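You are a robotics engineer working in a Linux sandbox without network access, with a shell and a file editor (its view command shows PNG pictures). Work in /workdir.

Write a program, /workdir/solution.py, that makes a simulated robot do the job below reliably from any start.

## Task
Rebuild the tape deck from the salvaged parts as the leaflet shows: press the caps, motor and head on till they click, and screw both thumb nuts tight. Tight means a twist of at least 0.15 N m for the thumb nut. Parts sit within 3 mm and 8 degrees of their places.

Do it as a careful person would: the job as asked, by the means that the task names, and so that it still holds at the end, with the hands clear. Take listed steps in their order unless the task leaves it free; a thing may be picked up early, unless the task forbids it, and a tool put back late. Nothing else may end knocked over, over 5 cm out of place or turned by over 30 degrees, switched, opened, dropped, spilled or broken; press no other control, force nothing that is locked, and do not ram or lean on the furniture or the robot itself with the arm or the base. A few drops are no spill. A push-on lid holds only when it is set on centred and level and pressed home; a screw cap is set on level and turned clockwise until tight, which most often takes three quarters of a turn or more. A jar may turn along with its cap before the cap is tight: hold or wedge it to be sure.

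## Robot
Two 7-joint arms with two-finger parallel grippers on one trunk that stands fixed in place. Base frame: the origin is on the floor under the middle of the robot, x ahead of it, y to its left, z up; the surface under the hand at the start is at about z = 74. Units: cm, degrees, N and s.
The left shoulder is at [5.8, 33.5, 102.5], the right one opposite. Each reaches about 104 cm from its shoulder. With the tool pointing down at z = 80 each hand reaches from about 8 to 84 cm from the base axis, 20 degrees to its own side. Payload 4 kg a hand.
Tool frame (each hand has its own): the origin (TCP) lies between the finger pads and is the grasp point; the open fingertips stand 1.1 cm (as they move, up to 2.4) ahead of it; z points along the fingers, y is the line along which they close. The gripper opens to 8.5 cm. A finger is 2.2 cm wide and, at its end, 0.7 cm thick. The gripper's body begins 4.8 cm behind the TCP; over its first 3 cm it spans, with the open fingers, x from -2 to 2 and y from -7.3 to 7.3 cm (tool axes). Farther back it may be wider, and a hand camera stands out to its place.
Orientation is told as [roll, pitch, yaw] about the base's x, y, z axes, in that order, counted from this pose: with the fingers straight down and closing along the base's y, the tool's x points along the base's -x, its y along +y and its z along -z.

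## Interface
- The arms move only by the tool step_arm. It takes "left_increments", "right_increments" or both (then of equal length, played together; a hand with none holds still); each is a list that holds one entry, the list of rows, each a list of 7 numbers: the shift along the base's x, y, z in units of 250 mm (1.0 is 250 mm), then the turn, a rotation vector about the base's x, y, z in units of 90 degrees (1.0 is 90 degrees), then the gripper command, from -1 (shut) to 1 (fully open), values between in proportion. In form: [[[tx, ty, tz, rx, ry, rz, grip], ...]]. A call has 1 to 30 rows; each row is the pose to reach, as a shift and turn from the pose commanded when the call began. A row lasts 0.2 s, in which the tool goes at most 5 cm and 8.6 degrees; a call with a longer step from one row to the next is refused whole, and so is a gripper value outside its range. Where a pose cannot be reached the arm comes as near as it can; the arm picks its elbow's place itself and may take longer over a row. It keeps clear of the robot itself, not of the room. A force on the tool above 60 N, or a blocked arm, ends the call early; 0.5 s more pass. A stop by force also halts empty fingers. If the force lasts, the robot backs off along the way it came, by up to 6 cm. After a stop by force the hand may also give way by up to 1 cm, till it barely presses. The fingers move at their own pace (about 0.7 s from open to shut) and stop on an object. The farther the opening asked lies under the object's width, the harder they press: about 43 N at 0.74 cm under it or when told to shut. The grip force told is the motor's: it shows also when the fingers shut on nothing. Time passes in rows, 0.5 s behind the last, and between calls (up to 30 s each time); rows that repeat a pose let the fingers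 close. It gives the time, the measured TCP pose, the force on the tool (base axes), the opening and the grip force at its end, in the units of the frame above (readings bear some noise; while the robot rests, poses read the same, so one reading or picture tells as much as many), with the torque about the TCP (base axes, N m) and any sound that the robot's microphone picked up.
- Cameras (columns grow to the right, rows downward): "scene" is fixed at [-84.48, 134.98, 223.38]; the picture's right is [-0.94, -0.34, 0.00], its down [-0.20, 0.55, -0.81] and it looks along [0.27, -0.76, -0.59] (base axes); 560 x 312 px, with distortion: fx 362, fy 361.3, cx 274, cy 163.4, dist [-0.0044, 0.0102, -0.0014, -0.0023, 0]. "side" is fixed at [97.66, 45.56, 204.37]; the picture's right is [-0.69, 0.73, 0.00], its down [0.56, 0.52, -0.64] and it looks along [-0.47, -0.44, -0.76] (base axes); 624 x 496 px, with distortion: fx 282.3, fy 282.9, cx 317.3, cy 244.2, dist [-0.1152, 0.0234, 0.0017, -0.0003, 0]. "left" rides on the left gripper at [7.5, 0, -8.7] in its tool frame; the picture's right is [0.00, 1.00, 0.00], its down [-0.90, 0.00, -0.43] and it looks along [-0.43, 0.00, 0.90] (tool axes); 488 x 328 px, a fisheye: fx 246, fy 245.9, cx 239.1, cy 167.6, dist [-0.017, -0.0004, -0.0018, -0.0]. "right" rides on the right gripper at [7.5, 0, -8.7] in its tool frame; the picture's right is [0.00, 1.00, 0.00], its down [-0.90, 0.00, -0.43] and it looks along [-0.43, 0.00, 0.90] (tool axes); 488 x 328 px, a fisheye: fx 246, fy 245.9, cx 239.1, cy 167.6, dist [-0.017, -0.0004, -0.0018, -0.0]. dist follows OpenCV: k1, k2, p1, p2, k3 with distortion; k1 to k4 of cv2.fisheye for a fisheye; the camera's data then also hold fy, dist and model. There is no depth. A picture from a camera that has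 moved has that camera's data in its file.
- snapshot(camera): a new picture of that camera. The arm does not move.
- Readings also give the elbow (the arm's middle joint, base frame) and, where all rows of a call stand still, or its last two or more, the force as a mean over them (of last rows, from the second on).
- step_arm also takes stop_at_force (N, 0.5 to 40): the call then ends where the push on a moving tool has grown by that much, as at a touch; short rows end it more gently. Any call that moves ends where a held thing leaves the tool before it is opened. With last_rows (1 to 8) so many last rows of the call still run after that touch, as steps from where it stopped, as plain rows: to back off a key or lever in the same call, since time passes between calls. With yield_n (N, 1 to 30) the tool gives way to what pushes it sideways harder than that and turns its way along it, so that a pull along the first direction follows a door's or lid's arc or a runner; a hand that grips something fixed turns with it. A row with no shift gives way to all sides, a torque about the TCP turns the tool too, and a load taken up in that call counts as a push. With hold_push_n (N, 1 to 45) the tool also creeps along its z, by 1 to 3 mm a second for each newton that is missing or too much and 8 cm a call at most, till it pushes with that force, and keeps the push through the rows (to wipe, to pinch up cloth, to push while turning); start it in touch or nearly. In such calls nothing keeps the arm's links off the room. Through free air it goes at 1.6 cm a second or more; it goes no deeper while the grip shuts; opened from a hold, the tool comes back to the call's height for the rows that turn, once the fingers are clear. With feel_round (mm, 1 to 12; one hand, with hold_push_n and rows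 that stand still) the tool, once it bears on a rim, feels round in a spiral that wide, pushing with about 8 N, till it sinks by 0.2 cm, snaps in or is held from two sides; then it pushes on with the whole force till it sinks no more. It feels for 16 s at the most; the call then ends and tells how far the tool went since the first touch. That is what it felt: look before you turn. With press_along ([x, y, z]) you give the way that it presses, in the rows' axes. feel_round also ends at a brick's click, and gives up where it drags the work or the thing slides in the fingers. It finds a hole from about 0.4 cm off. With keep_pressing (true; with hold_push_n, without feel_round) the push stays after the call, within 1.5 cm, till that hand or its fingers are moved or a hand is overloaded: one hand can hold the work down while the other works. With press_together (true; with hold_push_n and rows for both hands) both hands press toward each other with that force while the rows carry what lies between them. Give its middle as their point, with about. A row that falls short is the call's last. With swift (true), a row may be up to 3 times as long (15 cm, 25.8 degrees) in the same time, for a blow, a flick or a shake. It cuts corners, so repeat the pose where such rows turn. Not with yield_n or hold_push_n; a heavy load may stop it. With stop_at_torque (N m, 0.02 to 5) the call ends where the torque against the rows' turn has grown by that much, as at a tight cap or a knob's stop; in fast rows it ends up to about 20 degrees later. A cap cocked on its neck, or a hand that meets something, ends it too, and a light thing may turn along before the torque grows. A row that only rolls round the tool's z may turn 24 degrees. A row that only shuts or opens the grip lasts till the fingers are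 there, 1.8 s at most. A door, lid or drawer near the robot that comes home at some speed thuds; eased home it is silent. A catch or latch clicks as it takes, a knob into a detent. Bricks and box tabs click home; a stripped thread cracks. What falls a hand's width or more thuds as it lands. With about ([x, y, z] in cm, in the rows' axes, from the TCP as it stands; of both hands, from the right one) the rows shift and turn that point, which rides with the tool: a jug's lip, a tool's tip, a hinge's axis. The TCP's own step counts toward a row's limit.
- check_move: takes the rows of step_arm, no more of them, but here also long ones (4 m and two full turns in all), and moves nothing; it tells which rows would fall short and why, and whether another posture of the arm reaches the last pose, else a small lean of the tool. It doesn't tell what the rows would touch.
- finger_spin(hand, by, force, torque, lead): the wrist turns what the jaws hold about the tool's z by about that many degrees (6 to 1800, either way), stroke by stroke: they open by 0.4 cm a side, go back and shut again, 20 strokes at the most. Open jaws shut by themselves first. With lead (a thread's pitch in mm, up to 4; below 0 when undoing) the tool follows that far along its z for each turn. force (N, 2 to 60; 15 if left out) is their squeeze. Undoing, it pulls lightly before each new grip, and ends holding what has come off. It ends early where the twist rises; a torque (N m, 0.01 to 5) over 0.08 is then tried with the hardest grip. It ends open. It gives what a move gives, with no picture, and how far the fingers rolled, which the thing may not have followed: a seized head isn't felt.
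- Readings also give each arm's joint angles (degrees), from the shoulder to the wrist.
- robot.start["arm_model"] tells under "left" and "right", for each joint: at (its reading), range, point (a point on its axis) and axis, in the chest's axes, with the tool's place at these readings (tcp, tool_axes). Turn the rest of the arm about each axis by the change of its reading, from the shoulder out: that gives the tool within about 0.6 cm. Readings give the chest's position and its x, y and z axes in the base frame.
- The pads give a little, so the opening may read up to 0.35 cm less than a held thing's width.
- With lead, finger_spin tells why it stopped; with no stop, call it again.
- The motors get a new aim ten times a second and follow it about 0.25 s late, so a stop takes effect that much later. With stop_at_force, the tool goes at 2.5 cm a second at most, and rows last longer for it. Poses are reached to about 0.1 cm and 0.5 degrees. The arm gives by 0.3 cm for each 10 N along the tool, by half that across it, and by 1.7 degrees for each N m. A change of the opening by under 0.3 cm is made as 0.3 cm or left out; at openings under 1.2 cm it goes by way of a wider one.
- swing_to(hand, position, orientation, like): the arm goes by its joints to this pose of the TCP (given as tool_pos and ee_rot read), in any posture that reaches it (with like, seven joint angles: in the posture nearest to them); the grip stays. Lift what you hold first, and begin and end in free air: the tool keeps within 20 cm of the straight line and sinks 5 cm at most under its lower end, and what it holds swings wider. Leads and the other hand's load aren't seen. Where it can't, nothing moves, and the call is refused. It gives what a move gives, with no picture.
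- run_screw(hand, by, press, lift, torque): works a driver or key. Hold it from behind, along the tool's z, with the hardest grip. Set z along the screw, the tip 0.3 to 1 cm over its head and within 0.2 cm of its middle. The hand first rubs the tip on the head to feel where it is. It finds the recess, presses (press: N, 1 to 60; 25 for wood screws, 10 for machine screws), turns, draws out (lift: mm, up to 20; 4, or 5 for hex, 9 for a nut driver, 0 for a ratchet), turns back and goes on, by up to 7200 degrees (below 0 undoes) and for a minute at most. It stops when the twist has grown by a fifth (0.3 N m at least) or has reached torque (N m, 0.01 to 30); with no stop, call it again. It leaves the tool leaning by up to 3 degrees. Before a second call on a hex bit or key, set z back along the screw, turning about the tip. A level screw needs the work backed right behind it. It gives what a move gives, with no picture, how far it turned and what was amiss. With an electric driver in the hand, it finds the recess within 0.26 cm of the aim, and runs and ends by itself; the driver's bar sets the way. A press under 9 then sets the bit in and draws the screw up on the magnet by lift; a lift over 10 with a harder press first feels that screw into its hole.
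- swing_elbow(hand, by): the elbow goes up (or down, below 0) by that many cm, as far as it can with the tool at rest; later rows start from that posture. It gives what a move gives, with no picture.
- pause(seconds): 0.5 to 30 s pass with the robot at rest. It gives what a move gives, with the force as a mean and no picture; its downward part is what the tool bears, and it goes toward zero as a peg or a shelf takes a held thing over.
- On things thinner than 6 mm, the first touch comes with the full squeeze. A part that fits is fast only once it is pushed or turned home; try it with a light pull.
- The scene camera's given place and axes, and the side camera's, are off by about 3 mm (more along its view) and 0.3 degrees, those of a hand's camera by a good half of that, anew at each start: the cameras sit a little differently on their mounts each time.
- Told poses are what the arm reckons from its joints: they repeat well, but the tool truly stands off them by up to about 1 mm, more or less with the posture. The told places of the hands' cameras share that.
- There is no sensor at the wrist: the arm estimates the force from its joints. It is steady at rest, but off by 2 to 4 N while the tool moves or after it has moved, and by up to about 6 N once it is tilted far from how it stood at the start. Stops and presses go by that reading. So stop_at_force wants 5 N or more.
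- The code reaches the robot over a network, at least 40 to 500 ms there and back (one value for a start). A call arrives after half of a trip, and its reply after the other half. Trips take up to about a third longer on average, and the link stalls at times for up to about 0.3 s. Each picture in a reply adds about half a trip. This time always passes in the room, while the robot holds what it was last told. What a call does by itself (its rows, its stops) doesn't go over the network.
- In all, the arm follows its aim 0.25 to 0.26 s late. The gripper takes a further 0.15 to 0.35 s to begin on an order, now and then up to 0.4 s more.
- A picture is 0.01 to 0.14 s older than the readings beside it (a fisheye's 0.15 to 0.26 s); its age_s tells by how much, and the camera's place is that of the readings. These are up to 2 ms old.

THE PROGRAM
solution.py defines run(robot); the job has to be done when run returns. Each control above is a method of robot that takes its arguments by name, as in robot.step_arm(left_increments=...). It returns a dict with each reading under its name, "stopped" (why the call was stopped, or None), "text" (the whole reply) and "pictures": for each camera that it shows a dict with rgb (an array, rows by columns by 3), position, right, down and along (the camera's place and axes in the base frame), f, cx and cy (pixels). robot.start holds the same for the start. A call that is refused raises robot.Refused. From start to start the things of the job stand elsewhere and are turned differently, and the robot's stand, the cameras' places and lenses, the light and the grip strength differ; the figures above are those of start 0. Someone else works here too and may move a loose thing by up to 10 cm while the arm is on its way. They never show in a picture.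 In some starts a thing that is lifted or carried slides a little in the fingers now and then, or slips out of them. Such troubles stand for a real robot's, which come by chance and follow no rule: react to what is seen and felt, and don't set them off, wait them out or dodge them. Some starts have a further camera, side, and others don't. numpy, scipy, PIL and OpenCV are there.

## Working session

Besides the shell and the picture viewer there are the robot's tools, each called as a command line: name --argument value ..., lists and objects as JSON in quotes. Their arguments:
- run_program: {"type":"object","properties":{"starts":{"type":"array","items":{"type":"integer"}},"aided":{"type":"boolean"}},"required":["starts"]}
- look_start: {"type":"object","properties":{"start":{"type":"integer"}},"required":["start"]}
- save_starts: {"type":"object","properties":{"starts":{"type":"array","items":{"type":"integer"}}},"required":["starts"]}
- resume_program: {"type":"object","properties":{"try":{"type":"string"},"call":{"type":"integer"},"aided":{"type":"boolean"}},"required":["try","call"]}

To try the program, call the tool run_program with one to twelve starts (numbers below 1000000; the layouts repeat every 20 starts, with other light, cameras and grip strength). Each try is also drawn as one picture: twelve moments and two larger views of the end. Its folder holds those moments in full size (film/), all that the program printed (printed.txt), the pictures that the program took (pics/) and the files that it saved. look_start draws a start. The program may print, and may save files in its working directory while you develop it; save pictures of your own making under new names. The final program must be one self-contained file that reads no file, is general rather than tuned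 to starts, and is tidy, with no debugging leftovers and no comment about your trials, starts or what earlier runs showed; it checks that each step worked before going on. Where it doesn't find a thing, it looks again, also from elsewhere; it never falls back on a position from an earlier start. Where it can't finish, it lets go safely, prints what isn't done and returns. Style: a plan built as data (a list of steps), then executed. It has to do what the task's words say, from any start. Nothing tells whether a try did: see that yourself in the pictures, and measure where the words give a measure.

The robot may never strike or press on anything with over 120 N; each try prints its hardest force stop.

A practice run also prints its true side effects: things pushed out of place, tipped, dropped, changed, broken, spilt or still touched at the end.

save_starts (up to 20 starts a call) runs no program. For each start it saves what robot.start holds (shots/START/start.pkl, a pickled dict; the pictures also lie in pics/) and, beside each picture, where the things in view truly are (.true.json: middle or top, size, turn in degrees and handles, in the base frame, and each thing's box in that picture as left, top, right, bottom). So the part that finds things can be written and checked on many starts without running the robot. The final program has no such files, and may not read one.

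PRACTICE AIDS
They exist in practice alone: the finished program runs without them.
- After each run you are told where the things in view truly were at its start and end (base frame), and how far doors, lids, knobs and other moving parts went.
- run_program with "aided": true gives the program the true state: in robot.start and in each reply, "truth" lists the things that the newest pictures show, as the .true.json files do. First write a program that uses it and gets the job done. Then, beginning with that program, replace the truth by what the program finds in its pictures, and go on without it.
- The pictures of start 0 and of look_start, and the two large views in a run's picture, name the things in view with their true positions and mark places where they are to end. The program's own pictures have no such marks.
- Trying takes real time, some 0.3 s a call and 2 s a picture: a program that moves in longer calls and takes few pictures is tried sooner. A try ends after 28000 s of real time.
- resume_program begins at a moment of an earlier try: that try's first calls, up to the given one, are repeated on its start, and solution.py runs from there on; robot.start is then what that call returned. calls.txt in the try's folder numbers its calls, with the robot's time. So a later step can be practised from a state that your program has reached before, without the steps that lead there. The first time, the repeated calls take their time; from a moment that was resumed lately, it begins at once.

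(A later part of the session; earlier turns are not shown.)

```bash
cd /workdir && cat src/p4_arm.py src/p5_bench.py
```

```text
# ---------------------------------------------------------------- the arms

DOWN = np.diag([-1., 1., -1.])
WIDE = 8.5


class Setback(Exception):
    """Something did not work; the step is tried afresh."""


class Stuck(Exception):
    """The job cannot go on."""


def attitude(yaw, tilt=0.):
    """The tool's axes; a positive tilt lays the hand back with its camera uppermost."""
    return turn(UP, yaw) @ turn(Y, tilt) @ DOWN


def backed(tool, by):
    return tool.shifted(-tool.rot[:, 2] * by)


def rotation(start, end):
    """The rotation vector, in degrees, from one set of axes to another."""
    return Rotation.from_matrix(end @ start.T).as_rotvec(degrees=True)


def angle(start, end):
    return np.degrees(np.arccos(np.clip(((start * end).sum() - 1) / 2, -1, 1)))


def line(start, end, stride=3.):
    """Evenly spaced poses after `start` up to `end`."""
    shift, spin = end.pos - start.pos, rotation(start.rot, end.rot)
    count = int(np.ceil(max(np.linalg.norm(shift) / stride, np.linalg.norm(spin) / 6, 1)))
    return [Pose(start.pos + shift * share, turn(spin, share) @ start.rot)
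            for share in np.arange(1, count + 1) / count]


class Chain:
    """An arm's joints: where they put the tool, and which angles a pose or a path needs."""

    def __init__(self, model, chest):
        self.zero, self.limits = np.array(model['at']), np.array(model['range'], float)
        self.limits[3, 0] = 12                      # a straighter elbow moves badly
        self.points, self.axes = chest(model['point']), np.array(model['axis']) @ chest.rot.T
        self.axes /= np.linalg.norm(self.axes, axis=1)[:, None]
        self.tool = chest @ Pose(np.array(model['tcp']), np.array(model['tool_axes']).T)
        self.hand = np.linalg.norm(self.tool.pos - self.points[5])

    def forward(self, angles):
        """The tool's pose, and a point and the axis of each joint."""
        link, points, axes = Pose(np.zeros(3)), [], []
        for point, axis, change in zip(self.points, self.axes, angles - self.zero):
            points.append(link(point))
            axes.append(link.rot @ axis)
            rot = turn(axis, change)
            link = link @ Pose(point - rot @ point, rot)
        return link @ self.tool, np.array(points), np.array(axes)

    def wrist(self, tool):
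        """The wrist's place relative to the shoulder."""
        return backed(tool, self.hand).pos - self.points[1]

    def slack(self, angles):
        return min((angles - self.limits[:, 0]).min(), (self.limits[:, 1] - angles).min())

    def is_sound(self, angles):
        """Whether a posture keeps off the joints' limits and off a straight wrist, which moves badly."""
        return angles is not None and self.slack(angles) > 4 and abs(angles[5]) > 17

    def solve(self, angles, goal, free=np.ones(7)):
        for _ in range(25):
            tool, points, axes = self.forward(angles)
            error = np.r_[goal.pos - tool.pos, 30 * np.radians(rotation(tool.rot, goal.rot))]
            if np.linalg.norm(error) < .15:
                return angles
            slopes = np.c_[np.cross(axes, tool.pos - points), 30 * axes].T * free
            change = np.degrees(slopes.T @ np.linalg.solve(slopes @ slopes.T + np.eye(6), error))
            angles = angles + change / max(1, np.abs(change).max() / 25)
        return None

    def posture(self, goal):
        """The angles that reach a pose with the elbow straight up, or None."""
        wrist = self.wrist(goal)
        if not 25 < np.linalg.norm(wrist) < 73.5:
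            return None
        angles = np.array([bearing(wrist) * self.axes[0, 2], 35, 0, 75, 0, 70, 0])
        tool, _, axes = self.forward(angles)
        angles[6] = np.degrees(np.arctan2(np.cross(tool.rot[:, 1], goal.rot[:, 1]) @ axes[6],
                                          tool.rot[:, 1] @ goal.rot[:, 1]))
        angles = self.solve(angles, goal, free=np.arange(7) != 2)
        return wrap(angles) if angles is not None and self.is_sound(wrap(angles)) else None

    def trace(self, angles, path):
        """The postures that the arm takes along a path of rows, or None where it would fall short."""
        postures = [angles]
        for pose in path:
            angles = self.solve(angles, pose)
            if not self.is_sound(angles) or np.abs(angles - postures[-1]).max() > 25:
                return None
            postures.append(angles)
        return postures


class Arm:
    """One hand's controls and readings, in the frame that both hands share."""

    def __init__(self, robot, name):
        self.robot, self.name, self.side = robot, name, 1 if name == 'left' else -1
        self.reply = start = robot.start
        chest = Pose(np.array(start['chest position']), np.array(start['chest axes']).T)
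        self.chain = Chain(start['arm_model'][name], chest)
        self.camera = Camera(start['pictures'][name])
        self.offset = np.zeros(3)           # from this arm's readings to the shared frame
        self.asked = WIDE
        self.load = None                    # the part in the jaws, with its pose in the tool frame
        self.dropped = None                 # a part that has left the jaws, where it was last held
        self.parked = self.clicked = False

    def reading(self, what):
        return np.array(self.reply[f'{self.name}_{what}'], float)

    @property
    def tool(self):
        rot = Rotation.from_euler('xyz', self.reading('ee_rot'), degrees=True).as_matrix() @ DOWN
        return Pose(self.reading('tool_pos') + self.offset, rot)

    @property
    def angles(self):
        return self.reading('joint angles')

    @property
    def opening(self):
        return float(self.reading('width'))

    def effort(self, rot):
        """A small cost for calling on this hand with these axes."""
        return .3 if self.parked else angle(self.tool.rot, rot) / 500

    def view(self, picture):
        return View(self.camera, picture, self.offset, self.tool, self.opening)

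    def look(self):
        return self.view(self.robot.snapshot(camera=self.name)['pictures'][self.name])

    def command(self, control, **arguments):
        """Calls a control; gives why it stopped, if it did."""
        try:
            self.reply = getattr(self.robot, control)(**arguments)
        except self.robot.Refused as refusal:
            raise Setback(f'a move was refused ({refusal})') from None
        self.clicked |= any(sound in str(self.reply.get('heard')) for sound in ('snap', 'click'))
        if self.load and self.opening < .5:
            self.dropped, self.load = Part(self.load.kind, self.tool @ self.load.pose), None
            raise Setback('it slipped out of the fingers')
        return self.reply['stopped'] or ''

    def follow(self, path, **options):
        """Plays poses as rows; gives whether a touch that was asked for ended them."""
        base = self.tool
        while path:
            poses, path = path[:26], path[26:]
            rows = [[*(pose.pos - base.pos) / 25, *rotation(base.rot, pose.rot) / 90, 2 * self.asked / WIDE - 1]
                    for pose in poses]
            stopped = self.command('step_arm', **{f'{self.name}_increments': [np.array(rows).tolist()]}, **options)
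            if stopped and options and 'left the tool' not in stopped:
                return True
            if stopped:
                raise Setback(stopped)
            base = poses[-1]
        return False

    def go(self, goal, stride=3., within=.3):
        """Goes straight to a pose, and takes out what error is left beyond `within`."""
        for _ in range(4):
            self.follow(line(self.tool, goal, stride) + [goal])
            error = np.r_[(self.tool.pos - goal.pos) * (1, 1, .5), angle(self.tool.rot, goal.rot) / 8]
            if np.linalg.norm(error) < within:
                return
        if np.linalg.norm(error) > .5:
            raise Setback('the arm fell short')

    def feel(self, goal, force, stride=.2):
        """Goes slowly toward a pose; gives whether something stopped the hand on the way."""
        return self.follow(line(self.tool, goal, stride) + [goal], stop_at_force=force)

    def push(self, force, aside=0., rows=8, **options):
        self.follow([self.tool.shifted(aside)] * rows, hold_push_n=force, **options)

    def grip(self, opening):
        if abs(opening - self.asked) > .05:
            self.asked = float(np.clip(opening, 0, WIDE))
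            self.follow([self.tool] * 2)

    def swing(self, goal, angles):
        stopped = self.command(
            'swing_to', hand=self.name, position=(goal.pos - self.offset).tolist(), like=angles.tolist(),
            orientation=Rotation.from_matrix(goal.rot @ DOWN).as_euler('xyz', degrees=True).tolist())
        if stopped:
            raise Setback(stopped)


# ---------------------------------------------------------------- what is where

class Bench:
    """The bench's map, the chassis with what has been fitted, and the loose parts."""
    TALL = 27.          # nothing is taken to stand higher above the bench
    RANGE = 67.         # parts are sought this far round the chassis
    LOW = 10.2          # a hand this high clears the chassis and all parts
    RAKE = .4           # the leaflet, behind the chassis, leans back by at least this much

    def __init__(self):
        self.level = 74.
        self.map = BenchMap()
        self.deck = None
        self.fixed = []                     # solids of the chassis and its fitted parts
        self.cradle = []
        self.parts = []
        self.wanted = [step.kind for step in PLAN]
        self.fallen = set()                 # names of the kinds that may lie any way up
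        self.lost = {}                      # where a part of each kind was last missed
        self.familiar = []                  # where things lay before the last setback

    def of_kind(self, kind):
        return [part for part in self.parts if part.kind is kind]

    def has_fallen(self, kind):
        return kind.name in self.fallen and kind is not BRACE

    def well_seen(self, kind):
        """The parts of a kind that are placed well enough to go for."""
        return [part for part in self.of_kind(kind)
                if (part.examined if self.has_fallen(kind) else part.seen_from < 75)]

    def suspects(self, kind):
        """What may be a fallen part of a kind: things that look like one, then what is new near its fall."""
        new = [part for part in self.parts if kind.name in self.lost and apart(part.middle, self.lost[kind.name]) < 25
               and all(apart(part.middle, place) > 1.5 for place in self.familiar)]
        return [part for part in self.of_kind(kind) + sorted(new, key=lambda part: -part.kind.radius)
                if not part.examined and part.kind is not BRACE]

    def miss(self, part):
        self.lost[part.kind.name] = part.middle

    def unsettle(self):
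        """After a setback, nothing that had fallen is taken to lie as it did."""
        for part in self.parts:
            part.examined = False
            if part.astray:
                self.miss(part)
        self.parts = [part for part in self.parts if not part.astray]
        self.familiar = [part.middle for part in self.parts]

    def forget(self, point, radius):
        """Takes what lies near a point off the list, and gives it."""
        near = [part for part in self.parts if part.kind is not BRACE and apart(part.middle, point) < radius]
        self.parts = [part for part in self.parts if part not in near]
        return near

    def solids(self, but=None):
        loose = [solid for part in self.parts if part is not but for solid in part.solids]
        return [solid for solid in self.fixed + self.cradle + loose if solid.side != 'hole']

    def gaps(self, tools, shape, solids):
        """For each tool pose, how far a shape that rides on it keeps from everything, up to 1 cm."""
        points = np.array([tool(shape) for tool in tools])
        height = points[..., 2] - self.level
        room = self.map.at(self.map.room, points)
        if self.deck and room.min() < 2:
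            raked = self.map.at(self.map.room, points - self.RAKE * height[..., None] * self.deck.rot[:, 0])
            room = np.maximum(room, raked * (np.abs(self.deck.inverse()(points)[..., 1]) < 33))
        gaps = np.minimum(np.minimum(height, np.maximum(room, height - self.TALL) - 1), 1.)
        low = height < self.LOW
        if low.any():
            points, nearest = points[low], gaps[low]
            least, most = points.min(0), points.max(0)
            for solid in solids:
                reach = np.abs(solid.pose.rot) @ solid.half + 1
                if (solid.pose.pos + reach > least).all() and (solid.pose.pos - reach < most).all():
                    near = points[:, 2] < solid.pose.pos[2] + reach[2]
                    nearest[near] = np.minimum(nearest[near], solid.distance(points[near]))
            gaps[low] = nearest
        return gaps.min(-1)

    def lifted(self, tool, shape):
        """The pose, raised till the shape is above all low things."""
        return tool.shifted(UP * max(self.level + self.LOW - tool(shape)[:, 2].min(), 0))

    def free_spots(self, part):
        """Places on the bare bench, each with the room that the part would have there."""
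        spots = (lattice(30, 50, 2.5) + (*self.deck.pos[:2], self.level)).reshape(-1, 3)
        room = np.min([solid.distance(spots + .7 * UP) for solid in self.solids(but=part)]
                      + [self.map.at(self.map.inland, spots) - 2], axis=0)
        room -= np.hypot(*part.kind.solids[0].half[:2]) if part.kind is BRACE else part.kind.radius
        return spots[room > 2], room[room > 2]

    def open_ground(self, view):
        """The pixels of a view that look down on the bench, past the chassis and all tall things."""
        every = np.s_[:, :]
        usable = view.clear & (view.rays()[..., 2] < -.45) & ~grow(view.outline(self.fixed), 2)
        for height in np.arange(4, min(self.TALL, view.eye[2] - self.level), 4):
            usable &= self.map.at(self.map.room, view.on_level(every, self.level + height)) > 0
        ground = view.on_level(every, self.level)
        return (usable & (self.map.at(self.map.inland, ground) > .3)
                & (np.linalg.norm(ground - self.deck.pos, axis=-1) < self.RANGE))

    def discount(self, view, earlier, kind):
        """Counts as bare what is in order in a view of the chassis; gives the pixels that could tell a part."""
        fits, known = material_fits(view.tone), self.solids()
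        sought = kind_fit(fits, kind)
        covered, expected = np.zeros_like(view.clear), np.zeros_like(sought)
        for name in materials(known):
            mask = grow(view.outline([solid for solid in known if name in (solid.side, solid.end)]), 2)
            covered, expected = covered | mask, np.maximum(expected, fits[name] * mask)
        view.bare = view.bare | np.where(covered, expected > sought + .2, view.same_as(earlier, self.deck.pos[2]))
        return view.clear & (view.bare | ~covered | (sought > 3 * expected + .1))

    def observe(self, view, afresh=None):
        """Brings the list of loose parts up to date with a view."""
        usable, trusted = self.open_ground(view), []
        for part in list(self.parts):
            mask = view.outline(part.solids)
            shown = (mask & usable).sum() / max(mask.sum(), 1)
            distance = np.linalg.norm(part.middle - view.eye) / max(shown, .1) ** 2
            if shown > .4 and view.bare[mask & usable].mean() > .7:
                self.parts.remove(part)
                self.miss(part)
            elif part.examined or part is not afresh and distance > min(.8 * part.seen_from, 50):
                trusted.append(part)
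        if BRACE in self.wanted and not any(part.kind is BRACE for part in trusted):
            self.find_brace(view, usable)
        known = [solid for part in trusted + self.of_kind(BRACE) if part in self.parts for solid in part.solids]
        self.explain_blobs(view, usable & ~grow(view.outline(known + self.cradle), 3))

    def find_brace(self, view, usable):
        """Looks for the brace on its cradle and, if it shows elsewhere, on the bench."""
        brace = find_brace(view, usable, self.level + CRADLE_HEIGHT)
        if brace and (not self.cradle or apart(brace.middle, self.cradle[-1].pose.pos) < 2):
            self.cradle = placed(CRADLE, brace.pose)
        elif brace and any(brace.solids[0].distance(rest.pose.pos + UP) > 1 for rest in self.cradle):
            brace = find_brace(view, usable, self.level)
        if brace:
            self.parts = [part for part in self.parts if part.kind is not BRACE
                          and brace.solids[0].distance(part.middle) > 1.5] + [brace]

    def explain_blobs(self, view, usable):
        kinds = [kind for kind in KINDS if kind in self.wanted and kind is not BRACE]
        stuff = shrink(grow(usable & ~view.bare, 1), 1)
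        for _ in range(30):
            depth = cv2.distanceTransform((stuff & usable).astype(np.uint8), cv2.DIST_L2, 3)
            pixel = peak(blur(depth, 1))
            centre = view.on_level(pixel, self.level + 1)
            radius = depth[pixel] * np.linalg.norm(centre - view.eye) / view.camera.focal[0]
            if depth[pixel] < 2.5:
                break
            stuff &= cv2.circle(np.ones_like(depth), (int(pixel[1]), int(pixel[0])), int(1.5 * depth[pixel]), 0, -1) > 0
            if radius < .4:
                continue
            part = identify(view, usable, centre, self.level, kinds, self.fallen)
            if part:
                usable = usable & ~grow(view.outline(part.solids), 3)
            else:
                thing = Kind('thing', (disc(radius, 0, 2.4),), (), 2.4)
                part = Part(thing, Pose(np.array([*centre[:2], self.level])))
            same = [old for old in self.parts if old.kind is not BRACE
                    and apart(old.middle, part.middle) < .8 * (old.kind.radius + part.kind.radius)]
            if part.kind.grips or not any(old.kind.grips for old in same):
                self.parts = [old for old in self.parts if old not in same] + [part]
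```

```bash
cd /workdir && cat src/p6_plan.py src/p7_hands.py
```

```text
# ---------------------------------------------------------------- planning a move of a part

class Grasp(NamedTuple):
    arm: Arm
    tool: Pose
    tilt: float
    held: Pose              # the part in the tool frame
    width: float
    opening: float

    @property
    def stand_off(self):
        """From where the hand looks at the part before it goes in."""
        return backed(self.tool, 6)

    @property
    def upright(self):
        """The hand's tilt at which the part would stand upright."""
        return np.degrees(np.arctan2(self.held.rot[0, 2], -self.held.rot[2, 2]))


class Hop(NamedTuple):
    """A part's way from where it lies to its seat or, if not final, to a better place on the bench."""
    grasp: Grasp
    route: list
    put: Pose
    final: bool


RELEASE = .9            # how much wider than a part the jaws open to let go of it


def cheapest_first(options, surcharge):
    """Yields (cost, option) by rising cost; the surcharge, None to refuse, is worked out on demand."""
    heap = [(cost, number, False, option) for number, (cost, option) in enumerate(options)]
    heapify(heap)
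    while heap:
        cost, number, priced, option = heappop(heap)
        if priced:
            yield cost, option
        elif (extra := surcharge(option)) is not None:
            heappush(heap, (cost + extra, number, True, option))


def strain(arm, tool):
    """The cost of an arm's posture at a pose; None if out of reach or near the trunk or the other arm."""
    wrist = backed(tool, arm.chain.hand).pos
    keeps_off = min(arm.side * tool.pos[1], arm.side * wrist[1]) > -25 and wrist[0] > 16
    angles = arm.chain.posture(tool) if keeps_off else None
    if angles is None:
        return None
    ease = min(arm.chain.slack(angles), 2 * (abs(angles[5]) - 17))
    return max(0, 30 - ease) / 30 + max(0, 10 - arm.side * tool.pos[1]) / 60


def load_skin(kind, held):
    return held(np.concatenate([solid.skin(.6) for solid in kind.solids]))


class Planner:
    TILTS = (-35, 68)       # the hand's tilts between which it clears the bench

    def __init__(self, arms, bench):
        self.arms, self.bench = arms, bench
        self.failed = []                    # grasps that led to a setback
        self.margin = 0.                    # by which the hand is to clear things

    def mistrust(self, arm, part, rot):
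        return 1.5 * sum(grasp.arm is arm and angle(grasp.tool.rot, rot) < 40
                         and apart(grasp.tool(grasp.held.pos), part.pose.pos) < 2 for grasp in self.failed)

    def arrival(self, grasp):
        """Where the hand ends its swing before it comes down to a grasp."""
        return self.bench.lifted(grasp.stand_off, hand_skin(0, WIDE)).shifted(UP / 2)

    def tightness(self, tool, openings, solids):
        """The cost of the hand's nearness to things on its way in to a pose, or None if it would touch."""
        shape = hand_skin(*openings)
        if self.bench.gaps([tool], shape, solids)[0] < self.margin:
            return None
        pins = tool.inverse()([solid.pose(UP * solid.half[2]) for solid in solids if solid.half[0] < .7])
        if any(solid.distance(pins).min() < .6 for solid in finger_solids(openings[1])[4:] + BODY + [WRIST]):
            return None
        gap = self.bench.gaps([backed(tool, by) for by in (.6, 2.5, 5)], shape, solids).min()
        return 2 * max(0, .7 - gap) if gap > self.margin + .09 else None

    @staticmethod
    def holds(part, rot):
        """Yields (cost, width, tool pose) for the ways in which the pads can cover enough of a part."""
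        def tool(middle, width, slide, over):
            return Pose(middle + rot @ (slide, 0, over - fingertip(width)), rot)

        axis, slides = part.pose.rot[:, 2] @ rot, (0, -.35, .35, -.7, .7)
        if abs(axis[1]) > .9:                       # end to end
            for over, slide in product((.8, .55, .3), slides):
                yield 1.5 + 1.5 * abs(slide) - over, part.kind.length, tool(part.middle, part.kind.length, slide, over)
            return
        for width, low, high in part.grips if abs(axis[1]) < .3 else ():
            stretch = np.linspace(low - high, high - low, 21)[:, None] / 2 * axis
            deepest = (high - low) / 2 - .25 if axis[2] < -.99 and not part.astray else 1.
            for over, slide in product(deepest - .25 * np.arange(6), slides):
                covered = (high - low) * np.mean((np.abs(stretch[:, 0] - slide) < 1) & (stretch[:, 2] < over - .1))
                if covered > .42:
                    yield (1.5 * abs(slide) + max(0, 1.5 - covered) + (deepest - over) / 5, width,
                           tool(part.pose(UP * (low + high) / 2), width, slide, over))

    def grasps(self, part, arms, tilts, yaw_step):
        """Yields (cost, grasp), the best for each attitude of each hand."""
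        others, heading, best = self.bench.solids(but=part), bearing(part.pose.rot[:, 1]) - 90, {}

        def tightness(grasp):
            flanges = [solid for solid in part.solids
                       if solid.half[1] > grasp.width / 2 + .1 and grasp.width != part.kind.length]
            return self.tightness(grasp.tool, (grasp.width, grasp.opening), others + flanges)

        def surcharge(way):
            arm, yaw, tilt = way
            options = [(cost + (1.5 - spare) / 2, Grasp(arm, tool, tilt, tool.inverse() @ part.pose, width, width + spare))
                       for cost, width, tool in self.holds(part, attitude(yaw, tilt)) for spare in (1.5, .9)]
            if options and strain(arm, options[0][1].tool) is not None:
                for cost, grasp in islice(cheapest_first(options, tightness), 1):
                    best[way], strains = grasp, (strain(arm, grasp.tool), strain(arm, self.arrival(grasp)))
                    return None if None in strains else cost + strains[0]
            return None

        ways = [(abs(tilt) / 45 + arm.effort(attitude(yaw, tilt)) + self.mistrust(arm, part, attitude(yaw, tilt)),
                 (arm, yaw, tilt)) for arm, yaw, tilt in product(arms, heading + np.arange(0, 360, yaw_step), tilts)]
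        return ((cost, best[way]) for cost, way in cheapest_first(ways, surcharge))

    def puts(self, part, grasp, options):
        """Yields (cost, tool pose) for those of the options where the hand can let go."""
        others, openings = self.bench.solids(but=part), (grasp.width, grasp.width + RELEASE)

        def surcharge(tool):
            cost = strain(grasp.arm, tool)
            if cost is None or strain(grasp.arm, self.bench.lifted(backed(tool, 4), hand_skin(*openings))) is None:
                return None
            tightness = self.tightness(tool, openings, others)
            return None if tightness is None else cost + tightness

        return cheapest_first([(cost + angle(grasp.tool.rot, tool.rot) / 250, tool) for cost, tool in options],
                              surcharge)

    def route(self, part, grasp, put, hover):
        """The lowest clear way up, across and down to a pose that hovers over the put, or None."""
        shape, above = np.r_[hand_skin(grasp.width), load_skin(part.kind, grasp.held)], put.shifted(UP * hover)
        others, chain = self.bench.solids(but=part), grasp.arm.chain
        needed = min(.9, *self.bench.gaps([end.shifted(12 * UP) for end in (grasp.tool, above)], shape, others)) - .05
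        for height in max(grasp.tool.pos[2] + 2, above.pos[2]) + np.array([0, 1.5, 3, 5, 7, 10]):
            start, end = (tool.shifted(UP * (height - tool.pos[2])) for tool in (grasp.tool, above))
            if self.bench.gaps([start] + line(start, end, 1.), shape, others).min() > needed:
                stops = [self.arrival(grasp), grasp.stand_off, grasp.tool, start, end, put, backed(put, 4)]
                path = [pose for a, b in zip(stops, stops[1:]) for pose in line(a, b)]
                return [start, end] if chain.trace(chain.posture(stops[0]), path) else None
        return None

    def best_hop(self, part, grasps, options, step=None, useful=lambda pose: True):
        """The cheapest way to carry a part to one of the options: to a step's seat, or else to the bench."""
        best, lowest = None, np.inf
        hover = step.entry + .6 if step else 1.
        for cost, grasp in islice(grasps, 40):
            if cost > lowest - .5:
                break
            for more, put in islice(self.puts(part, grasp, options(grasp)), 20):
                if cost + more > lowest:
                    break
                route = self.route(part, grasp, put, hover)
                if route and useful(put @ grasp.held):
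                    best, lowest = Hop(grasp, route, put, step is not None), cost + more
            if best and not step:
                break
        return best

    def seat_poses(self, step):
        return [self.bench.deck @ Pose(np.array(step.seat, float), turn(UP, spin))
                for spin in range(90, 450, step.kind.symmetry)]

    def seaters(self, step):
        """The arms that reach a step's seat."""
        over = self.seat_poses(step)[0].pos + UP * (step.entry + 5)
        return [arm for arm in self.arms if strain(arm, Pose(over, attitude(arm.side * 90))) is not None]

    def places(self, part, step, room_wanted):
        """Free spots on the bench, well apart, as (cost, spot); those near the part and its seat are cheap."""
        seat, seaters, places = self.seat_poses(step)[0].pos, self.seaters(step), []
        for spot, room in zip(*self.bench.free_spots(part)):
            reaching = [arm for arm in self.arms if arm.side * spot[1] > -18
                        and 33 < np.linalg.norm(arm.chain.wrist(Pose(spot + 6 * UP, DOWN))) < 68]
            if reaching and self.bench.map.at(self.bench.map.room, spot) > 9:
                handy = any(arm in seaters for arm in reaching)
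                places.append((apart(spot, part.middle) / 30 + apart(spot, seat) / 60
                               + max(0, room_wanted - room) / 4 + 2 * (not handy), spot))
        chosen = []
        for cost, spot in sorted(places, key=lambda place: place[0]):
            if len(chosen) < 30 and all(apart(spot, other) > 4.5 for _, other in chosen):
                chosen.append((cost, spot))
        return chosen

    @staticmethod
    def put_downs(part, grasp, tilt, places, yaw_step):
        """(cost, tool pose) for each way to set a held part down at these places with this tilt."""
        load, middle, found = load_skin(part.kind, grasp.held), grasp.held(UP * part.kind.length / 2), []
        for yaw in bearing(grasp.tool.rot[:, 1]) - 90 + np.arange(0, 360, yaw_step):
            rot = attitude(yaw, tilt)
            lowest = min((load @ rot[2]).min(), (hand_skin(grasp.width) @ rot[2]).min() - .2)
            drop = (load @ rot[2]).min() - lowest
            offset = -rot @ middle * (1, 1, 0) - lowest * UP
            found += [(cost + 3 * drop, Pose(spot + offset, rot)) for cost, spot in places if drop < 1]
        return found

    def final_hop(self, part, step):
        def options(grasp):
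            return [(0, seat @ grasp.held.inverse()) for seat in self.seat_poses(step)]

        return self.best_hop(part, self.grasps(part, self.seaters(step), [0], part.kind.symmetry), options, step)

    def righting_hop(self, part, step):
        """A move that stands a part up, or turns it half way if it is upside down."""
        places = self.places(part, step, 5)

        def options(grasp):
            tilt = np.clip(grasp.upright, *self.TILTS)
            lean = abs(grasp.upright - tilt)
            if lean > max(8, part.lean - 85):
                return []
            return [(cost + lean / 15, put) for cost, put in self.put_downs(part, grasp, tilt, places, 20)]

        grasps = self.grasps(part, self.arms, (-30, 60, -25, 65, -35, 55), 180 if part.lean < 179 else part.kind.symmetry)
        return self.best_hop(part, grasps, options)

    def advance(self, part, step):
        return self.final_hop(part, step) if part.lean < 1 else self.righting_hop(part, step)

    def shifting_hop(self, part, step):
        """A move that takes a part, as it lies, to a place from where it can go on."""
        places, lying, here = self.places(part, step, 5 if part.lean < 1 else 10), part.lean % 180 > 1, part.pose

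        def useful(pose):
            part.pose = pose
            onward = self.advance(part, step)
            part.pose = here
            return onward is not None

        def options(grasp):
            return self.put_downs(part, grasp, grasp.tilt, places, 60 if lying else 30)

        grasps = self.grasps(part, self.arms, (0, 15, 30, 45, -15, -30), 90 if lying else part.kind.symmetry)
        return self.best_hop(part, grasps, options, useful=useful)

    def rescue_hop(self, part, step):
        """A move that takes a part off what it has fallen on, and stands it up if that is easy."""
        places = self.places(part, step, 8)

        def options(grasp):
            tilt = grasp.upright if self.TILTS[0] < grasp.upright < self.TILTS[1] else grasp.tilt
            return self.put_downs(part, grasp, tilt, places, 30)

        grasps = self.grasps(part, self.arms, (0, 15, -15, 30, -30, 45), max(15, part.kind.symmetry))
        return self.best_hop(part, grasps, options)

    def next_hop(self, part, step):
        for self.margin in (.16, 0.):
            for way in (self.rescue_hop,) if part.astray else (self.advance, self.shifting_hop):
                if hop := way(part, step):
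                    return hop
        return None


# ---------------------------------------------------------------- moving about and looking

class Rover:
    """Takes the empty hands about, one at a time, and finds things with their cameras."""
    OVERVIEW = np.array([(50, 2, 104), (50, 28, 104), (66, 40, 104), (50, 52, 104)])   # for the left hand
    ROUND_DECK = ((90, 0, 9), (90, 0, -1), (0, 4, 6), (180, -4, 6), (-90, 0, 1), (-90, 0, -9))   # yaw, x, y

    def __init__(self, arms, bench):
        self.arms, self.bench = arms, bench
        self.empty_deck = {}                # each hand's close views of the chassis as it came

    def travel(self, arm, goal, opening=WIDE):
        for other in self.arms:
            if other is not arm and not other.parked:
                self.park(other)
        arm.parked = False
        self.cross(arm, goal, opening)

    def park(self, arm):
        self.cross(arm, Pose(np.array([32., arm.side * 58, 110.]), attitude(arm.side * 90)), WIDE)
        arm.parked = True

    def cross(self, arm, goal, opening):
        """Up into clear air, across by the joints, and down again."""
        shape = hand_skin(arm.asked, opening)
        start = self.bench.lifted(arm.tool, shape)
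        for rise in (0, 5, 10):
            if start.pos[2] + rise > arm.tool.pos[2] + .3:
                arm.go(start.shifted(rise * UP))
            arm.grip(opening)
            if swings := self.clear_way(arm, self.bench.lifted(goal, shape), shape):
                for stop, angles in swings:
                    arm.swing(stop, angles)
                return arm.go(goal)
        raise Setback('no clear way leads there')

    def clear_way(self, arm, end, shape):
        """The fewest swings, as (pose, posture), that lead to a pose and keep the hand high, or None."""
        bench, chain, start, solids = self.bench, arm.chain, arm.tool, self.bench.solids()
        needed = min(.9, *bench.gaps([start, end], shape, solids)) - .1
        home = Pose(np.array([36., arm.side * 24, 108.]), attitude(arm.side * 90))
        halfway = Pose((start.pos + end.pos) / 2 + 7 * UP, end.rot)
        leave, arrive = ([[]] + [[pose.shifted(by)] for by in (7 * UP, 3 * UP - 9 * X, 18 * UP)]
                         for pose in (start, end))
        ways = [a + b + c + [end] for a, b, c in product(leave, ([], [halfway], [home]), arrive)]
        for stops in sorted(ways, key=len):
            postures = [chain.posture(stop) for stop in stops]
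            if any(angles is None for angles in postures):
                continue
            sweep = [chain.forward(angles)[0] for a, b in zip([arm.angles] + postures, postures)
                     for angles in np.linspace(a, b, int(np.abs((b - a) * (4, 4, 4, 4, 3, 3, 1)).max() / 12) + 2)]
            if (min(tool(shape)[:, 2].min() for tool in sweep) > bench.level + bench.LOW - 1.5
                    and bench.gaps(sweep[1:-1] or [end], shape, solids).min() > needed):
                return list(zip(stops, postures))
        return None

    def is_free(self, arm, tool):
        shape = hand_skin(0, WIDE)
        return (strain(arm, tool) is not None and strain(arm, self.bench.lifted(tool, shape)) is not None
                and self.bench.gaps([tool], shape, self.bench.solids())[0] > .8)

    def view_of(self, point, height, yaws):
        """A view of a point from about this height, or as nearly so as a hand can; None if none can."""
        options = []
        for arm, yaw, tilt, aside in product(self.arms, yaws, (0, 25), lattice(10, 10, 5).reshape(-1, 3)):
            rot = attitude(yaw, tilt)
            tool = Pose(point + aside - rot @ (.3 * (height - 6), 0, height), rot)
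            options.append((arm.effort(rot) + tilt / 25 + np.linalg.norm(aside) / 6, (arm, tool)))
        for _, (arm, tool) in cheapest_first(options, lambda way: strain(*way) if self.is_free(*way) else None):
            self.travel(arm, tool)
            return arm.look()
        return None

    def look_at(self, point, height, yaws=range(0, 360, 30), afresh=None):
        """Takes a view of a point and notes what it shows."""
        if view := self.view_of(point, height, yaws):
            self.bench.observe(view, afresh)
        return view

    def survey(self):
        """Maps the bench from above till the chassis is found; gives each arm's views."""
        bench = self.bench
        views = {arm: [arm.view(arm.robot.start['pictures'][arm.name])] for arm in self.arms}
        for aside in (0 * X, -9 * X, 6 * X + 8 * Y):
            for arm in self.arms:
                for place in self.OVERVIEW + aside:
                    self.travel(arm, Pose(place * (1, arm.side, 1), attitude(arm.side * 90)))
                    views[arm].append(arm.look())
                arm.camera.tint = bench_tint(views[arm], bench.level)
                for view in views[arm]:
                    bench.map.add(view, bench.level)
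            bench.deck = find_deck(bench.map, sum(views.values(), []), bench.level)
            if bench.deck:
                bench.map.settle([BOARD.at(bench.deck)])
                return views
        raise Stuck('the chassis was not found')

    def get_bearings(self):
        """Finds the chassis, calibrates both hands on it and lists the parts."""
        bench, views = self.bench, self.survey()
        decks = {arm: self.calibrate(arm, views[arm]) for arm in reversed(self.arms)}
        bench.deck = Pose(np.mean([deck.pos for deck in decks.values()], axis=0),
                          Rotation.from_matrix([deck.rot for deck in decks.values()]).mean().as_matrix())
        for arm, deck in decks.items():
            arm.offset = bench.deck.pos - deck.pos
            for view in views[arm] + self.empty_deck[arm]:
                view.told, view.tool = view.told.shifted(arm.offset), view.tool.shifted(arm.offset)
        bench.level = bench.deck.pos[2] - PLATE_HEIGHT
        bench.fixed = placed(CHASSIS, bench.deck)
        for view in sorted(sum(views.values(), []), key=lambda view: -view.eye[1]):
            bench.observe(view)

    def calibrate(self, arm, overviews):
        """Looks at the plate from all round and touches it; gives the chassis's pose as this arm has it."""
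        guess, views = self.bench.deck, self.empty_deck.setdefault(arm, [])
        for height in (10, 13, 16):
            for yaw, x, y in self.ROUND_DECK:
                tool = Pose(guess([x, arm.side * y, height]), guess.rot @ attitude(arm.side * yaw))
                if self.is_free(arm, tool):
                    self.travel(arm, tool)
                    views.append(arm.look())
            sightings = [(view, find_marks(view, match_plate(view, guess)[1])) for view in views + overviews]
            if deck := calibrate(sightings, guess, .5):
                break
        else:
            raise Stuck('the marks on the plate were not found')
        touch = Pose(deck([-7, 0, fingertip(0)]), deck.rot @ attitude(arm.side * 90))
        self.travel(arm, touch.shifted(1.5 * UP), 0)
        if not arm.feel(touch.shifted(-1.2 * UP), 6, .1):
            raise Stuck('the plate was not felt')
        deck = deck.shifted(UP * (arm.tool.pos[2] - touch.pos[2]))
        return calibrate(sightings, deck, .01) or deck

    def examine(self, kind, point, sights=()):
        """Looks at a spot from three sides to tell how a fallen part lies there, or which like part it is."""
        bench, levels, kinds = self.bench, [self.bench.level], [kind]
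        views = [self.view_of(point, 8, (yaw - 30, yaw, yaw + 30)) for yaw in (30, 150, 270)]
        bench.familiar.append(point)
        forgotten = bench.forget(point, kind.radius + 1.2)
        solids = bench.solids()
        close = [(view, view.clear & ~grow(view.outline(solids), 2)) for view in views if view]
        if sights:
            levels.append(bench.deck.pos[2])
        elif close:
            point = likeliest(close, kind, np.concatenate(
                [lattice(2.4, 2.4, .3) + (*point[:2], bench.level + z) for z in np.arange(.6, 3, .4)]))
            kinds += [other for other in KINDS if other in bench.wanted and other not in (kind, BRACE)
                      and .7 < other.radius / kind.radius < 1.4]
        _, part = max((Locator([*sights, *close], each, point, solids).best(levels, bench.has_fallen(each))
                       for each in kinds), key=lambda pair: pair[0])
        if part:
            bench.forget(part.middle, part.kind.radius + .5)
            bench.parts.append(part)
        else:
            bench.parts += [old for old in forgotten if old.kind is not kind]

    def search_deck(self, kind):
        """Looks for a part that has fallen on to the chassis, by what has changed there."""
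        bench, sights = self.bench, []
        arm = max(self.arms, key=lambda arm: len(self.empty_deck[arm]) - arm.parked / 2)
        for earlier in self.empty_deck[arm][:6]:
            self.travel(arm, earlier.tool)
            view = arm.look()
            sights.append((view, bench.discount(view, earlier, kind)))
        places = bench.deck(np.concatenate([lattice(13, 18, .3) + z * UP for z in np.arange(-2, 6.5, .4)]))
        self.examine(kind, likeliest(sights, kind, places), sights)

    def hunt(self, kind):
        """Yields the looks to take for a missing kind, the likeliest first."""
        bench = self.bench
        if kind.name in bench.lost:
            last = np.array([*bench.lost[kind.name][:2], bench.level])
            looks = [partial(self.look_at, last + 9 * aside, 17) for aside in (0 * X, Y, -Y, -X, X)]
            if bench.has_fallen(kind):
                near = BOARD.at(bench.deck).distance(last) < 5
                looks.insert(1 if near else 5, partial(self.search_deck, kind))
            yield from looks
        for part in sorted(bench.parts, key=lambda part: (part.kind is not kind, apart(part.middle, bench.deck.pos))):
            doubtful = part.kind is kind or len(bench.of_kind(part.kind)) > bench.wanted.count(part.kind)
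            if doubtful and part in bench.parts and part.seen_from > 22 and apart(part.middle, bench.deck.pos) < 60:
                yield partial(self.look_at, part.middle, 8)
        for y, x in product((14, 28, 42, 0, -14, -28, -42, -56), (-14, 4, 22)):
            point = np.array([*bench.deck([x, y, 0])[:2], bench.level])
            if bench.map.at(bench.map.inland, point) > 0:
                yield partial(self.look_at, point, 17)

    def find(self, kind):
        """The loose parts of a kind that have been seen well; looks for one, or after a fall for all."""
        bench, looks = self.bench, self.hunt(kind)
        needed = bench.wanted.count(kind) if bench.has_fallen(kind) else 1
        while len(bench.well_seen(kind)) < needed:
            if bench.has_fallen(kind) and (suspects := bench.suspects(kind)):
                self.examine(kind, suspects[0].middle)
            elif look := next(looks, None):
                look()
            else:
                break
        return bench.well_seen(kind)
```

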